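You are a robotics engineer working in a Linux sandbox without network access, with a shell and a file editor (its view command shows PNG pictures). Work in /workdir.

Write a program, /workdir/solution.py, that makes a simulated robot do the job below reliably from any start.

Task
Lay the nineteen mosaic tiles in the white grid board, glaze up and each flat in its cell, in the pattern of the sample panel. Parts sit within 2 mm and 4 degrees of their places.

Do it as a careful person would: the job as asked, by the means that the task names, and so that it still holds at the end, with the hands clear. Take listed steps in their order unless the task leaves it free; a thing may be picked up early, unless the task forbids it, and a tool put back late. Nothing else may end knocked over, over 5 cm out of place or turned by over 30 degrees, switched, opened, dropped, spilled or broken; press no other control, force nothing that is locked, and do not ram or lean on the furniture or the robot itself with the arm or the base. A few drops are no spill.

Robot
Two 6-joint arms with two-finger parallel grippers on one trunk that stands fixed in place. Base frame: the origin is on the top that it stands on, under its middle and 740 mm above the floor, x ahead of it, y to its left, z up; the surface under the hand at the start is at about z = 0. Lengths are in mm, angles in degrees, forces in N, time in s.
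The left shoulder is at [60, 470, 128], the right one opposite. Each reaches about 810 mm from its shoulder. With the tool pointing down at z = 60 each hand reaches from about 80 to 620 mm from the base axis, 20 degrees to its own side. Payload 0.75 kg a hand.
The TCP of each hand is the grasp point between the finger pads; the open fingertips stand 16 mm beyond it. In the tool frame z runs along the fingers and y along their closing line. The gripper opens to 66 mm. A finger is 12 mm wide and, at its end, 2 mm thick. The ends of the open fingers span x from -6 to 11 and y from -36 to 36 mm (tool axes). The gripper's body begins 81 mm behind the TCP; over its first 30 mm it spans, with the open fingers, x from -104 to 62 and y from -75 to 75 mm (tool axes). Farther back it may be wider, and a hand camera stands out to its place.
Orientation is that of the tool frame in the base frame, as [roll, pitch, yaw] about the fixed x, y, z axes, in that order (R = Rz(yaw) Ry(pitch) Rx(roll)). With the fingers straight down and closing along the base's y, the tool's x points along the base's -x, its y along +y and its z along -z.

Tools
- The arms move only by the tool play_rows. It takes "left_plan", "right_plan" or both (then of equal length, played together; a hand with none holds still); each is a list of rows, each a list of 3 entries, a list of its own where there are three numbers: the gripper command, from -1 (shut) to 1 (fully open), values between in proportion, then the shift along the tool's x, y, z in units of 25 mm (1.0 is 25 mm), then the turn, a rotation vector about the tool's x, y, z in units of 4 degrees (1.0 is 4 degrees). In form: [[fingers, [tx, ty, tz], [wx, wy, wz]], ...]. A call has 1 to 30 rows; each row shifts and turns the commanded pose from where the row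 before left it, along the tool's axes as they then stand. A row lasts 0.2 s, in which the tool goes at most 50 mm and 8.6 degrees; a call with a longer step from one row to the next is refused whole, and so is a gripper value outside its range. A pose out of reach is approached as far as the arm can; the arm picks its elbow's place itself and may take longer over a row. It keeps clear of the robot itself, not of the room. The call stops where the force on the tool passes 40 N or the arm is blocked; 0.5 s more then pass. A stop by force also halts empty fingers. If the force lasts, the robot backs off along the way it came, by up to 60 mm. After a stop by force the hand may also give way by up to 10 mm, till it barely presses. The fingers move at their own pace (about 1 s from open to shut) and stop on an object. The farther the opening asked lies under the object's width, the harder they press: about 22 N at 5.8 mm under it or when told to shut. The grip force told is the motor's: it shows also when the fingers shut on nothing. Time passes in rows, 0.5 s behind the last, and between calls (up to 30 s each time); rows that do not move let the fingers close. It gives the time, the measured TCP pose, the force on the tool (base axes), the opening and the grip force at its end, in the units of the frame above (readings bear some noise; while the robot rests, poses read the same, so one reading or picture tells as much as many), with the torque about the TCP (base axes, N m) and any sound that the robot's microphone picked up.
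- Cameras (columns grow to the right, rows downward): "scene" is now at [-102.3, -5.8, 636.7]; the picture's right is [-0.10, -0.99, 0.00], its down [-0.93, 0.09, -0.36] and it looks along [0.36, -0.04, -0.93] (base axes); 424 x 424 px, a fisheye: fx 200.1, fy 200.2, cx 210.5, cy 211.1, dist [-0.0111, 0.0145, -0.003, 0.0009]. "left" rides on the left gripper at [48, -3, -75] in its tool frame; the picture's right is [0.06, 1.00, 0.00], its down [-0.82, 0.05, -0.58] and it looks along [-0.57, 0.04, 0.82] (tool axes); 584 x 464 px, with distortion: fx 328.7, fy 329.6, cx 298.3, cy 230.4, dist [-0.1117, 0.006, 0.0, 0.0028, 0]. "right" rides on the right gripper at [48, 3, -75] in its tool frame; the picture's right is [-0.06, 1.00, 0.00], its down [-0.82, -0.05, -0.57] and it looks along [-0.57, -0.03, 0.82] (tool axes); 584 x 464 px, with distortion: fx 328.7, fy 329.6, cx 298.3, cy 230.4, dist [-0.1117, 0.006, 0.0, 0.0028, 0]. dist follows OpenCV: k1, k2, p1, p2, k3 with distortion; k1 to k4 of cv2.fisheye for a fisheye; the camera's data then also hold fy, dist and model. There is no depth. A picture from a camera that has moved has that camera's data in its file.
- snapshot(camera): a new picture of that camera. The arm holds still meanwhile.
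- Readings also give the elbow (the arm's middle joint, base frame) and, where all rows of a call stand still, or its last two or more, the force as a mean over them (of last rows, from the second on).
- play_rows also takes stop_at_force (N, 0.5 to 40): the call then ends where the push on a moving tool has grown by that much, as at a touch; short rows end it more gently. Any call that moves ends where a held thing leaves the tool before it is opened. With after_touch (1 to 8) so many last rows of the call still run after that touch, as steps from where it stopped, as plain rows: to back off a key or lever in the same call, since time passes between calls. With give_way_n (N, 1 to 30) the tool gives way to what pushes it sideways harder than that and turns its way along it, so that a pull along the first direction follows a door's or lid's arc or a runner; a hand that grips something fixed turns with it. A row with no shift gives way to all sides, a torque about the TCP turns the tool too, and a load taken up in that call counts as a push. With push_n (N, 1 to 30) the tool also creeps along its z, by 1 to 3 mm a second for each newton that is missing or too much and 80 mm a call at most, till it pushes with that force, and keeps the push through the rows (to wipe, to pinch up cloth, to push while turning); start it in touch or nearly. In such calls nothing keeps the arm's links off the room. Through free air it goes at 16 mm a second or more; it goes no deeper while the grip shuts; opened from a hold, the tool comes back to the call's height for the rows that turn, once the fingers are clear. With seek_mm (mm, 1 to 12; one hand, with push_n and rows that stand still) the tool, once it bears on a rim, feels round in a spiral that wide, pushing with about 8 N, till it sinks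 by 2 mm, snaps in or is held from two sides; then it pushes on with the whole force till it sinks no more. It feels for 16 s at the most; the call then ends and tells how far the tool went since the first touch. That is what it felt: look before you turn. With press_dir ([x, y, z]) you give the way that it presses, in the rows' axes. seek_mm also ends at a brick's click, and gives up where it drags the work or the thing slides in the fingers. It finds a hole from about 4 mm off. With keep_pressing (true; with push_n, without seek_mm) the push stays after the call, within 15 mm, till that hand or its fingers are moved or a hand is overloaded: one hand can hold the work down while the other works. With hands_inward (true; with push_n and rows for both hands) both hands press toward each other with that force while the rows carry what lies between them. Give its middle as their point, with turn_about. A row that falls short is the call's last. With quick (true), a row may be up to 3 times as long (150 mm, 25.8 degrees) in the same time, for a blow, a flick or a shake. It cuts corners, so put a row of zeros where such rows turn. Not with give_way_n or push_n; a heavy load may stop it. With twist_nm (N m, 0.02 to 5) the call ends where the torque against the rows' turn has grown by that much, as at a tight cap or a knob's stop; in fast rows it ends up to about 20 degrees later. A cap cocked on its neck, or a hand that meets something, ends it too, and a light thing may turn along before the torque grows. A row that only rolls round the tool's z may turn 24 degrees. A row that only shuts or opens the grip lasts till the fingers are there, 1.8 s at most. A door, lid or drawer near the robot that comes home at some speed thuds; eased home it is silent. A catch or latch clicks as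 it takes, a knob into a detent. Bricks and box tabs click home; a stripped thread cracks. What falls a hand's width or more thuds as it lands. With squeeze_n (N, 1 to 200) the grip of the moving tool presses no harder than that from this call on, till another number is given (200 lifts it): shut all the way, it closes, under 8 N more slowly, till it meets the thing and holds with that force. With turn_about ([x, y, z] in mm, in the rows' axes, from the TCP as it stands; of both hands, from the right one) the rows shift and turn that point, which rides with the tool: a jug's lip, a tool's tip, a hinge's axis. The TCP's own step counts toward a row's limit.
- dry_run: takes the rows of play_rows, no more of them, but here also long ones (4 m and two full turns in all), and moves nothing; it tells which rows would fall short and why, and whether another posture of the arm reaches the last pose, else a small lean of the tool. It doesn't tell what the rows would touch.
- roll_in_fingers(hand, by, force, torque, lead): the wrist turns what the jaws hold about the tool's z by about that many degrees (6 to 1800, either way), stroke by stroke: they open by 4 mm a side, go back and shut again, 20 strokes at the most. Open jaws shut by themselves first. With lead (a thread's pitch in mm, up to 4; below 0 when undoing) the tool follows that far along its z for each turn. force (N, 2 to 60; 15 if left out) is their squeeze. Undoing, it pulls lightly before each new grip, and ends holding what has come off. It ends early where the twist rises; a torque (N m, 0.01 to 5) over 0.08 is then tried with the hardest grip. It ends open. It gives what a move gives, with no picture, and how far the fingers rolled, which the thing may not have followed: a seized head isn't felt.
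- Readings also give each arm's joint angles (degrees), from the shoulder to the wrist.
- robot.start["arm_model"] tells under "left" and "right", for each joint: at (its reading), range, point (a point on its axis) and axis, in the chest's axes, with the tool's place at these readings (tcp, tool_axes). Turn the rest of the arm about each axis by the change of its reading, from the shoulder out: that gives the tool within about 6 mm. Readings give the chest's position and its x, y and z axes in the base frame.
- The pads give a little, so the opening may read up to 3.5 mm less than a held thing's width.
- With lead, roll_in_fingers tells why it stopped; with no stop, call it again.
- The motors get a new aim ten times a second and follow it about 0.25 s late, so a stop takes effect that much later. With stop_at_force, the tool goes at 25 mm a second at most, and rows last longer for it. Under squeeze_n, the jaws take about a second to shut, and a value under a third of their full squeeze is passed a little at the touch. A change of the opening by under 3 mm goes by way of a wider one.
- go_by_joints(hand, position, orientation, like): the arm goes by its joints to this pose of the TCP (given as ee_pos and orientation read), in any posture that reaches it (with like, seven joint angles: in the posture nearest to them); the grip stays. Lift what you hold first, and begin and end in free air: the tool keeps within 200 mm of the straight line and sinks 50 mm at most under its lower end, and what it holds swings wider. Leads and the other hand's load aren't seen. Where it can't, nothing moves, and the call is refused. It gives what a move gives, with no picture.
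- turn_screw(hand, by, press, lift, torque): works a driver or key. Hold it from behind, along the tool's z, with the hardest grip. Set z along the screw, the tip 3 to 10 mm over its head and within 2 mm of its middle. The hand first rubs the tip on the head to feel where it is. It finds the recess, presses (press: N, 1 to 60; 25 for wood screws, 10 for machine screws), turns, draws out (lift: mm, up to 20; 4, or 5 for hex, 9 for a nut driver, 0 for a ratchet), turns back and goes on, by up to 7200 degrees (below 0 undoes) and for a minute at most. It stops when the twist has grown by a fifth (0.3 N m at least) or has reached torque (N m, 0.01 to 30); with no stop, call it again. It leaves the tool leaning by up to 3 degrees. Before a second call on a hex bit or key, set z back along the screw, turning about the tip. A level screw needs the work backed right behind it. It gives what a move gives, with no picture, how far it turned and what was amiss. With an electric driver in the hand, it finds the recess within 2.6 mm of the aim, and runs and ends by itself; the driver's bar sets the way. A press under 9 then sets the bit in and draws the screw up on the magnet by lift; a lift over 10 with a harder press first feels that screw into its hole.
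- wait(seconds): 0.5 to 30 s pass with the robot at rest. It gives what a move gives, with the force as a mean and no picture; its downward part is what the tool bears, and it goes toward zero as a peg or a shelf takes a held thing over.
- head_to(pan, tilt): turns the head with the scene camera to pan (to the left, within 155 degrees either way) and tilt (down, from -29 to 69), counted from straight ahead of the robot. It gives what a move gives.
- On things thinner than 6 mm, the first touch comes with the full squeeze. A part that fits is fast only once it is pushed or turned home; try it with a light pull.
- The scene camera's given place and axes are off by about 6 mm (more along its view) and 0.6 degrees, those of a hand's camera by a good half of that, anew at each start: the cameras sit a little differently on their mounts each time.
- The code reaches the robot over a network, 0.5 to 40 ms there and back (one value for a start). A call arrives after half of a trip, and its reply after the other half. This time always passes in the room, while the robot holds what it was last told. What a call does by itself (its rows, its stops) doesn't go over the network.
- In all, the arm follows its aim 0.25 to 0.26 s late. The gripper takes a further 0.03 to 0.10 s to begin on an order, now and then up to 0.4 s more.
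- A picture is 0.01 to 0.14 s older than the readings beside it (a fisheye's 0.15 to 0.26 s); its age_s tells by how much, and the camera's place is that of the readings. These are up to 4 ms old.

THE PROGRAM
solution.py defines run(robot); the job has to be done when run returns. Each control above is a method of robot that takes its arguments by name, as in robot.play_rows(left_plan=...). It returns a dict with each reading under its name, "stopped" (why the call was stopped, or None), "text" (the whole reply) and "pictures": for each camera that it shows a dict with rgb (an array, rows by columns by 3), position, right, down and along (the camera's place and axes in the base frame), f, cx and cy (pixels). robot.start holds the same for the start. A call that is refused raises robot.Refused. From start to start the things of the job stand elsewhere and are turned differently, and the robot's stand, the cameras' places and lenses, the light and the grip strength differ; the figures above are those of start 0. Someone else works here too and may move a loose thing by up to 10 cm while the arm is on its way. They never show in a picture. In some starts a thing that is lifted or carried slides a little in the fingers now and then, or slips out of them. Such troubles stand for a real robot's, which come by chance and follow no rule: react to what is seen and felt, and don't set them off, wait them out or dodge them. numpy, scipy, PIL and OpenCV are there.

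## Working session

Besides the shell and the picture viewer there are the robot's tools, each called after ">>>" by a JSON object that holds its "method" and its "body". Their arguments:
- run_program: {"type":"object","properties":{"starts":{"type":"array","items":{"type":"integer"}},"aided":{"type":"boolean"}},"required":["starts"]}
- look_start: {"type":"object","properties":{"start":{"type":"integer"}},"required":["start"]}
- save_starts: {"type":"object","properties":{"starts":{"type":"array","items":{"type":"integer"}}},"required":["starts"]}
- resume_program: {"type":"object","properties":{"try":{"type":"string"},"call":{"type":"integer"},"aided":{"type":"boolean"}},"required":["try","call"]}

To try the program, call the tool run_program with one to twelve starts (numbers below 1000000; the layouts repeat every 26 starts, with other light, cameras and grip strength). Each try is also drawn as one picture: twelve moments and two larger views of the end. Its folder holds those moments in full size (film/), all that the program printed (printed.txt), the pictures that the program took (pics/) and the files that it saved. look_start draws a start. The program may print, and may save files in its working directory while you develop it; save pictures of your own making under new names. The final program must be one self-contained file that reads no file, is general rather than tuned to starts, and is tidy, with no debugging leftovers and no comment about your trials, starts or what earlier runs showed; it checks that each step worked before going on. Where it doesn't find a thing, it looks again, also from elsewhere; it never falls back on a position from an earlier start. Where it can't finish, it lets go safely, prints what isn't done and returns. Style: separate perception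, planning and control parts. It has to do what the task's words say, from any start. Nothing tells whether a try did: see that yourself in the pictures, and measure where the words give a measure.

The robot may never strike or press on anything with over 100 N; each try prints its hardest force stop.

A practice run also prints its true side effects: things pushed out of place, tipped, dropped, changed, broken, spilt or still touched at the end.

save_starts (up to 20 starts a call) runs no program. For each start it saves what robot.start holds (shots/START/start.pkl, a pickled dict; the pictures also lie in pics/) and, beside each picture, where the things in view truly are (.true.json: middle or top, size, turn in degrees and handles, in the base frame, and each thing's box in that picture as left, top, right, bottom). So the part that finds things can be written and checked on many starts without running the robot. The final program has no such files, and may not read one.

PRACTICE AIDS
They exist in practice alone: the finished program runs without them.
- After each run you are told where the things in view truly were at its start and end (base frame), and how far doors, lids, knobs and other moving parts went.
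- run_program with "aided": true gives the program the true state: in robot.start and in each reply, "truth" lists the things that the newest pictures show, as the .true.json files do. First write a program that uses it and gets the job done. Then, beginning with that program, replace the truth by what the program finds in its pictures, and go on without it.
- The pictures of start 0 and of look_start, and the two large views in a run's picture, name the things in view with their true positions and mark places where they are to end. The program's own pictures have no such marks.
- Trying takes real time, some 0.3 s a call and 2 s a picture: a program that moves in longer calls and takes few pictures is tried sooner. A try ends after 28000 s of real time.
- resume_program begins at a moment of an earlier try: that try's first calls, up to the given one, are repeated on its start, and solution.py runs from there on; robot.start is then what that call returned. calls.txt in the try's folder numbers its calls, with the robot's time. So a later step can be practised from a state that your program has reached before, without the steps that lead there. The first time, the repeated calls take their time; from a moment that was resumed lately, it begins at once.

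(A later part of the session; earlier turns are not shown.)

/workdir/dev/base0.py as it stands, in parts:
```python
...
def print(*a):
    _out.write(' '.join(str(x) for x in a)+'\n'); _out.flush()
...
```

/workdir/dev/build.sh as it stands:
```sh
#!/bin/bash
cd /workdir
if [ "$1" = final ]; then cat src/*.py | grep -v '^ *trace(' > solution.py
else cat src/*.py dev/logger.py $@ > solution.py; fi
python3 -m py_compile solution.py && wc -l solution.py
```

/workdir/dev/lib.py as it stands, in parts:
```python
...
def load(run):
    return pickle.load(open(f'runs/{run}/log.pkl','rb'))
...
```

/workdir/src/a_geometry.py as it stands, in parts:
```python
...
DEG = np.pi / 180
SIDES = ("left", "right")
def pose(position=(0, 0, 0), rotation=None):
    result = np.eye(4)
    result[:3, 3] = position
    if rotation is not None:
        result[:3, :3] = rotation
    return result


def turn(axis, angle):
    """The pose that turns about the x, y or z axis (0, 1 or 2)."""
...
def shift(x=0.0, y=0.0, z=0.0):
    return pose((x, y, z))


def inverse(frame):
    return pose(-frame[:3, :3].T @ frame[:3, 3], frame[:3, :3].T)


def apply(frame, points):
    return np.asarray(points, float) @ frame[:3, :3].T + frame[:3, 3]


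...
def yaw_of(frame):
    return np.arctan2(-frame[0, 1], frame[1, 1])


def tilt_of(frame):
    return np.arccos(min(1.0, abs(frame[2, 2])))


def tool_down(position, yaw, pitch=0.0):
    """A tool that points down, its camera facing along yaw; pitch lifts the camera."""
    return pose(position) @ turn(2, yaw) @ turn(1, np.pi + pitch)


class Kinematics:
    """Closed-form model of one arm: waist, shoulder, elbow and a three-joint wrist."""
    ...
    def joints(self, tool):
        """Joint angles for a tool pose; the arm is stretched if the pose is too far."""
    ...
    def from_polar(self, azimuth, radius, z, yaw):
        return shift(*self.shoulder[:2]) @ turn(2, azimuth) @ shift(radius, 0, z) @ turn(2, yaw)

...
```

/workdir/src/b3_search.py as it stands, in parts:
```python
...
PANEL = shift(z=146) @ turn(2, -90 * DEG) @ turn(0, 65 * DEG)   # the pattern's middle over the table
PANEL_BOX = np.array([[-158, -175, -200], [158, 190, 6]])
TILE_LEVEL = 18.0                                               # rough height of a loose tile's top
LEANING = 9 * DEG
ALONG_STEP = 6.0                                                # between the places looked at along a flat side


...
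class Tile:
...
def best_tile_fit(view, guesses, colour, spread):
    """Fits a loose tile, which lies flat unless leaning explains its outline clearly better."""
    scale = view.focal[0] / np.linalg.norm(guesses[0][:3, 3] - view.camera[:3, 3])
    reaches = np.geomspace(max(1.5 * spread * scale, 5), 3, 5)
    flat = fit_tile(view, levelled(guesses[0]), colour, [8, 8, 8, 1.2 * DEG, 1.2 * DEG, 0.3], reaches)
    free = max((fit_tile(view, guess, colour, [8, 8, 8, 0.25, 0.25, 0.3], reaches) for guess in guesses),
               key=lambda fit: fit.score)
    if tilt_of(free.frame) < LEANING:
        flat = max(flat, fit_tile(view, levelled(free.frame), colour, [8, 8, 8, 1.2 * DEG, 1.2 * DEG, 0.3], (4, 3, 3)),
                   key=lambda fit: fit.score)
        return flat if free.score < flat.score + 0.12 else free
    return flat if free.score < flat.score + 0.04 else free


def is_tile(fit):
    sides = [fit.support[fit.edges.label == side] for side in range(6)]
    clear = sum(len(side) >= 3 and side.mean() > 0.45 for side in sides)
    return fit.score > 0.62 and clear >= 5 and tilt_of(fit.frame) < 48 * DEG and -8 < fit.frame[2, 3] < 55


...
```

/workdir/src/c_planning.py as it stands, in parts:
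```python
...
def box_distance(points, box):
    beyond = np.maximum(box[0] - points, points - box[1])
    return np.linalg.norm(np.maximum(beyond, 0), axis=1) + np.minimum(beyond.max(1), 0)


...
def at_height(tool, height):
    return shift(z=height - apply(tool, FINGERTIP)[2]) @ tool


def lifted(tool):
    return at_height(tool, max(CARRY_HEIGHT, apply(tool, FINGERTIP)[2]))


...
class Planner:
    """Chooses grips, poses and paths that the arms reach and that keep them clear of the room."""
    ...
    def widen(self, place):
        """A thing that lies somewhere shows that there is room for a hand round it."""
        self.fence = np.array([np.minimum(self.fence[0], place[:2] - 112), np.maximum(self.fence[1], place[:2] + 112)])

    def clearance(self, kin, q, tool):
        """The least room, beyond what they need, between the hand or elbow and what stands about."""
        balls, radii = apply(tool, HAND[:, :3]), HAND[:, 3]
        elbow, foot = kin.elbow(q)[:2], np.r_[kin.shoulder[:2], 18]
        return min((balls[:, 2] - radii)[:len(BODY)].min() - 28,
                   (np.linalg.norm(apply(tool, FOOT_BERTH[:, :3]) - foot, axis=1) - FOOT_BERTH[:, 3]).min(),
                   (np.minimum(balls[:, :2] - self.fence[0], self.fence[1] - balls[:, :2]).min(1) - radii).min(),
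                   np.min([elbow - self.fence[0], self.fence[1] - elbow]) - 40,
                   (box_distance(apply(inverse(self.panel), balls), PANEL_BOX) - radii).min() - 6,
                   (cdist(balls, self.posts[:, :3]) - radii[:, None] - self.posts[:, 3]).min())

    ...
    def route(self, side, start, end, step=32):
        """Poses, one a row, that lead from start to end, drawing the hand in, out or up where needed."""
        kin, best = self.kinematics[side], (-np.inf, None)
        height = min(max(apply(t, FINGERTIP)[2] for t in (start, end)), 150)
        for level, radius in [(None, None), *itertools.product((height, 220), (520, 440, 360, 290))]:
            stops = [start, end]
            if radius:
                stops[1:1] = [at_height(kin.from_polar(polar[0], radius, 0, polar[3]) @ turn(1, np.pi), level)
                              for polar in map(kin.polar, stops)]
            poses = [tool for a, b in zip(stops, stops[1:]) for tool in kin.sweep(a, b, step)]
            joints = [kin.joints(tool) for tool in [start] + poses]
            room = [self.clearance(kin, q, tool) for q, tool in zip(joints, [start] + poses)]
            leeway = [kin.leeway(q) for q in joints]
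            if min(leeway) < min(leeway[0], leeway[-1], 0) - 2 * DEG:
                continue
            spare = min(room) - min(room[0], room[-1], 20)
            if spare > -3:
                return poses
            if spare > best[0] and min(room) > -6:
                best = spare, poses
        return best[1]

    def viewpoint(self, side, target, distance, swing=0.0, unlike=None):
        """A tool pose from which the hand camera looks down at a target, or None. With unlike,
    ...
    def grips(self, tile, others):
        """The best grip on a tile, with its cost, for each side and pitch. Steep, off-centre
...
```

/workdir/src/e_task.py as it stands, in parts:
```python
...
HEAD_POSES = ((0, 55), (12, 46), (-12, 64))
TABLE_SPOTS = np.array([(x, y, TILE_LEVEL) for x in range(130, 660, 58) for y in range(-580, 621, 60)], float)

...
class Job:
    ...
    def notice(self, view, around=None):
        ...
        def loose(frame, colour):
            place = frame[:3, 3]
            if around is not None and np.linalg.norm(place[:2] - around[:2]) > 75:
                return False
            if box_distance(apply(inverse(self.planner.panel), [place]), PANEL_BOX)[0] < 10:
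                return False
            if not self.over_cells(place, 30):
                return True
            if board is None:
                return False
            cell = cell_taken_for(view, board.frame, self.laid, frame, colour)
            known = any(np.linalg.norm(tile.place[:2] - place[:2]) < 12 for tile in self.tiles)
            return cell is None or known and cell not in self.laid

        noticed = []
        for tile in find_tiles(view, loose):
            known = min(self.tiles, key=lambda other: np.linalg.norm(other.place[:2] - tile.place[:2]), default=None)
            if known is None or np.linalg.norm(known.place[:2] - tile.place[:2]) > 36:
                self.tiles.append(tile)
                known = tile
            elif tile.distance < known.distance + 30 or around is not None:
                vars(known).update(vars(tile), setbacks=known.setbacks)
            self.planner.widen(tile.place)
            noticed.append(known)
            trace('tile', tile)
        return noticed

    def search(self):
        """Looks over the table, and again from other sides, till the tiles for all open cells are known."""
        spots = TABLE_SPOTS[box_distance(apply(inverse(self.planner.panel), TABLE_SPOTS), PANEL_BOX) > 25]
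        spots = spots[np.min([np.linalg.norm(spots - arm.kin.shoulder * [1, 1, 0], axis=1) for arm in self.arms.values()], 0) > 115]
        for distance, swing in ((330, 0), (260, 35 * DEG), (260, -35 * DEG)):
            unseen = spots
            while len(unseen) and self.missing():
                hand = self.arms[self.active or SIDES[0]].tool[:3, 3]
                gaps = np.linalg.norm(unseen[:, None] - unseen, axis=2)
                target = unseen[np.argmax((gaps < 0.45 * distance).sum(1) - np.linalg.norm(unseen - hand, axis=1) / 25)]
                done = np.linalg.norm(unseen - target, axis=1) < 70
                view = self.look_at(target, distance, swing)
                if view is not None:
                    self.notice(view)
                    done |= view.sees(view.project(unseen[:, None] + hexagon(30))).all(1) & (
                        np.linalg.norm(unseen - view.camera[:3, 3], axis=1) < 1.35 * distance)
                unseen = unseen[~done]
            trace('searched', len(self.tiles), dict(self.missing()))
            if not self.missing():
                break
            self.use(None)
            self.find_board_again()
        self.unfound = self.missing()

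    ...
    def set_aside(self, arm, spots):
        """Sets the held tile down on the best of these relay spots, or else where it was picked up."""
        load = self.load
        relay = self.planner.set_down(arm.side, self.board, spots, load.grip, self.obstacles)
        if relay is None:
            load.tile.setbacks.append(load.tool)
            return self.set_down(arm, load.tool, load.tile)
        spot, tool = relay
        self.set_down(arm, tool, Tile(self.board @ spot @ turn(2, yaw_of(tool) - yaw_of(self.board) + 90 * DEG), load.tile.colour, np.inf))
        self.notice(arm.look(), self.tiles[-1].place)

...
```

```bash
cd /workdir && for d in runs/013_start*; do grep -E "MOVE|SETBACK" $d/out.txt | grep -B1 -E "no longer where it was|can't be made out from close" | grep MOVE | sed "s/^/${d#runs/013_} /" | cut -c1-120; done; grep -hE "  tile " runs/013_start*/out.txt | awk '{gsub(/\[ */,"["); print}' | python3 -c "
import sys,re
for l in sys.stdin:
    m=re.search(r'tile (\w+) \[([^\]]*)\] (\d+) d (\d+)',l); p=[float(a) for a in m[2].split()]
    if int(m[3])>33 or not(100<p[0]<680 and abs(p[1])<640) or p[2]>38 or p[2]<0: print(l[:110].strip())
"; grep -E "tile white \[ *(-101|50[0-9].* 40)" runs/013_start2/out.txt
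```

```text
start12 [336] MOVE 6 left white [403.8 589.2  17.5] tilt 1 pitch 10 cell 10 cost -0.4
start12 [623] MOVE 14 left white [404.3 593.7  12. ] tilt 0 pitch 0 cell 4 cost 3.4
start2 [835] MOVE 12 right blue [ 394.  -131.7   23.3] tilt 0 pitch 0 cell 15 cost 0.4
start2 [904] MOVE 14 left white [504.7 404.   14.5] tilt 43 pitch 20 cell 5 cost 4.1
start2 [910] MOVE 14 right white [-101.4 -723.7   20.4] tilt 21 pitch -10 cell 5 cost 7.1
start4 [54] MOVE 0 left white [322.  203.5  18.4] tilt 37 pitch 20 cell 13 cost 1.5
start5 [537] MOVE 12 left white [528.4 401.   10.5] tilt 0 pitch 0 cell 8 cost -0.4
start6 [77] MOVE 1 left blue [455.2 578.7  10.6] tilt 0 pitch 0 cell 15 cost -1.3
start6 [118] MOVE 2 left blue [455.8 578.7   9.2] tilt 1 pitch 0 cell 17 cost 4.6
start6 [710] MOVE 17 left white [466.4  95.6  23.8] tilt 1 pitch 0 cell None cost 11.8
start8 [153] MOVE 3 right green [ 270.6 -181.1   22.4] tilt 0 pitch 0 cell None cost 8.2
start8 [600] MOVE 15 right green [ 268.1 -181.2   22. ] tilt 0 pitch 0 cell 2 cost 2.5
start9 [50] MOVE 0 left green [561.9 380.5   5.9] tilt 0 pitch 0 cell 18 cost -0.9
start9 [209] MOVE 3 left green [562.2 380.3  10.5] tilt 0 pitch 0 cell 16 cost 2.4
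[955]   tile blue [511.1  41.4  21.7] 47 d 395 err [48.2  1.5 -2.9] true tilt 0
[628]   tile white [443.6 646.1  12.5] 1 d 185 err [-2.5  0.1  2.3] true tilt 0
[630]   tile white [444.6 648.1  11.6] 0 d 163 err [-1.4  2.1  1.3] true tilt 0
[205]   tile white [355.2 179.5  39.3] 0 d 218 err [0.2 3.5 2.1] true tilt 0
[207]   tile white [353.7 179.8  38.8] 1 d 165 err [-1.2  3.8  1.5] true tilt 0
[539]   tile white [504.7 404.   14.5] 43 d 460 err [96.1 -190.9    5.6] true tilt 0
[555]   tile white [-101.4 -723.7   20.4] 21 d 479 err [-319.1 -425.4    0.4] true tilt 24
[44]   tile white [218.7 555.2  19.6] 45 d 352 err [8.5 -3.9 10.9] true tilt 0
[48]   tile blue [23.  16.5 17.8] 38 d 411 err [-205.1  147.8   -5.3] true tilt 31
[40]   tile white [322.  203.5  18.4] 37 d 392 err [42.2 -122.5   -5.8] true tilt 0
[46]   tile blue [15.6 13.7 17. ] 37 d 423 err [-195.4  151.    -1.2] true tilt 19
[40]   tile white [201.2 402.9  21.5] 45 d 350 err [2.4 -0.5 12.8] true tilt 0
[539]   tile white [504.7 404.   14.5] 43 d 460 err [  96.1 -190.9    5.6] true tilt 0
[555]   tile white [-101.4 -723.7   20.4] 21 d 479 err [-319.1 -425.4    0.4] true tilt 24
```

```bash
cd /workdir && python3 - <<'E'
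import pickle
T=pickle.load(open('dev/layouts.pkl','rb'))
print(sorted(t['tilt'] for s in T for t in T[s][0] if 'tile' in t['name'] and t['tilt']>2))
print(sorted(set(t['centre'][2] for s in T for t in T[s][0] if 'tile' in t['name'])))
E
cat > dev/t42.py <<'E'
exec(open('dev/lib.py').read())
K={'left':Kinematics((60,470,128)),'right':Kinematics((60,-470,128))}
rng=np.random.default_rng(1); bad=0; n=0; t0=time.time()
for rep in range(12):
    P=Planner(K,shift(rng.uniform(550,620),rng.uniform(0,150))@PANEL); P.widen(np.array((600,600,0))); 
    for side in SIDES:
        sg=1 if side=='left' else -1
        poses=[tool_down((250,sg*490,270),0)]
        while len(poses)<14:
            p=np.array((rng.uniform(130,660),sg*rng.uniform(-100,600),18))
            if box_distance(apply(inverse(P.panel),[p]),PANEL_BOX)[0]<25: continue
            if rng.random()<.5: t=P.viewpoint(side,p,rng.choice([330,260,170]),rng.choice([0,.6,-.6]))
            else:
                f=pose(p)@turn(2,rng.uniform(0,1)); G=[(c,g) for (s,_),(c,g) in P.grips(Tile(f,'white',0),[]).items() if s==side and c<12]
                t=(lifted(f@G[rng.integers(len(G))][1].tool)) if G else None
            if t is not None: poses.append(t)
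        for a,b in zip(poses,poses[1:]+poses[:1]):
          for a,b in ((a,b),(a,poses[0])):
            n+=1; r=P.route(side,a,b)
            if r is None: bad+=1; print(side,P.panel[:2,3],a[:3,3],round(yaw_of(a)/DEG),K[side].joints(a)/DEG,'->',b[:3,3],round(yaw_of(b)/DEG),K[side].joints(b)/DEG)
print(bad,n,time.time()-t0)
E
python3 dev/t42.py
```

```text
[16, 16, 17, 17, 17, 18, 18, 18, 18, 18, 18, 19, 19, 19, 19, 20, 20, 20, 21, 21, 21, 21, 21, 21, 22, 22, 22, 22, 23, 23, 23, 23, 24, 24, 24, 27, 27, 28, 28, 29, 30, 30, 31, 33]
[5.0, 13.0, 14.0, 15.0, 16.0, 17.0, 18.0, 19.0, 20.0]
right [611.9 139.7] [ 387.26 -425.89  100.46] 8 [  7.68  12.49 101.04   0.    86.46   0.  ] -> [ 212.35 -545.21   75.63] -148 [ -3.15  -7.46 137.76 -19.84  79.96 153.18]
right [613.43 139.09] [ 127.91 -542.71  259.86] 56 [ -8.54 -48.18 123.75 -19.51 112.02 -71.01] -> [ 473.47 -133.91   76.52] -69 [ 42.57  42.46  54.36  -9.3   86.95 112.49]
2 672 21.246530055999756
```

```bash
cd /workdir && python3 - <<'E'
p='/workdir/src/c_planning.py'; s=open(p).read()
def rep(a,b,n=1):
    global s
    assert s.count(a)>=1,a
    s=s.replace(a,b) if n==0 else s.replace(a,b,n)
rep('''        for level, radius in [(None, None), *itertools.product((height, 220), (520, 440, 360, 290))]:
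            stops = [start, end]
            if radius:
                stops[1:1] = [at_height(kin.from_polar(polar[0], radius, 0, polar[3]) @ turn(1, np.pi), level)
                              for polar in map(kin.polar, stops)]
''','''        inward = -np.sign(kin.shoulder[1]) * 20 * DEG
        for azimuth, level, radius in [(None, None, None),
                                       *itertools.product((None, inward), (height, 200), (520, 440, 360, 290))]:
            stops = [start, end]
            if radius:
                stops[1:1] = [at_height(kin.from_polar(azimuth or polar[0], radius, 0, polar[3]) @ turn(1, np.pi), level)
                              for polar in map(kin.polar, stops)]
''')
rep('''        """Poses, one a row, that lead from start to end, drawing the hand in, out or up where needed."""''',
'''        """Poses, one a row, that lead from start to end, drawing the hand in, out or up where needed; or None."""''')
open(p,'w').write(s)

p='/workdir/src/b3_search.py'; s=open(p).read()
rep("LEANING = 9 * DEG\n","LEANING = 9 * DEG\nSTEEPEST = 37 * DEG                                             # at which a tile can lean on a batt\n")
rep('''    if tilt_of(free.frame) < LEANING:
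''','''    if tilt_of(free.frame) > STEEPEST and is_tile(flat):
        return flat
    if tilt_of(free.frame) < LEANING:
''')
open(p,'w').write(s)

p='/workdir/src/e_task.py'; s=open(p).read()
rep("TABLE_SPOTS = ","WORK_AREA = np.array([[70, -705, -100], [745, 705, 100]])\nTABLE_SPOTS = ")
rep('''            if box_distance(apply(inverse(self.planner.panel), [place]), PANEL_BOX)[0] < 10:
''','''            if box_distance([place], WORK_AREA)[0] > 0 or self.planner.panel_distance([place])[0] < 10:
''')
rep("            self.planner.widen(tile.place)\n","            if tilt_of(tile.frame) < STEEPEST:\n                self.planner.widen(tile.place)\n")
rep("TABLE_SPOTS[box_distance(apply(inverse(self.planner.panel), TABLE_SPOTS), PANEL_BOX) > 25]","TABLE_SPOTS[self.planner.panel_distance(TABLE_SPOTS) > 25]")
open(p,'w').write(s)
p='/workdir/src/c_planning.py'; s=open(p).read()
rep('''    def clearance(self''','''    def panel_distance(self, points):
        return box_distance(apply(inverse(self.panel), points), PANEL_BOX)

    def clearance(self''')
rep("(box_distance(apply(inverse(self.panel), balls), PANEL_BOX) - radii).min() - 6","(self.panel_distance(balls) - radii).min() - 6")
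open(p,'w').write(s)
E
python3 dev/t42.py; dev/build.sh; python3 dev/lint.py | grep -v "^unused"
```

```text
0 672 22.9897518157959
1905 solution.py
```

```bash
cd /workdir && python3 - <<'E'
p='/workdir/src/e_task.py'; s=open(p).read()
a="Tile(self.board @ spot @ turn(2, yaw_of(tool) - yaw_of(self.board) + 90 * DEG), load.tile.colour, np.inf)"
assert a in s
s=s.replace(a,"Tile(self.board @ spot, load.tile.colour, np.inf)")
open(p,'w').write(s)
E
dev/build.sh
```

```text
1905 solution.py
```

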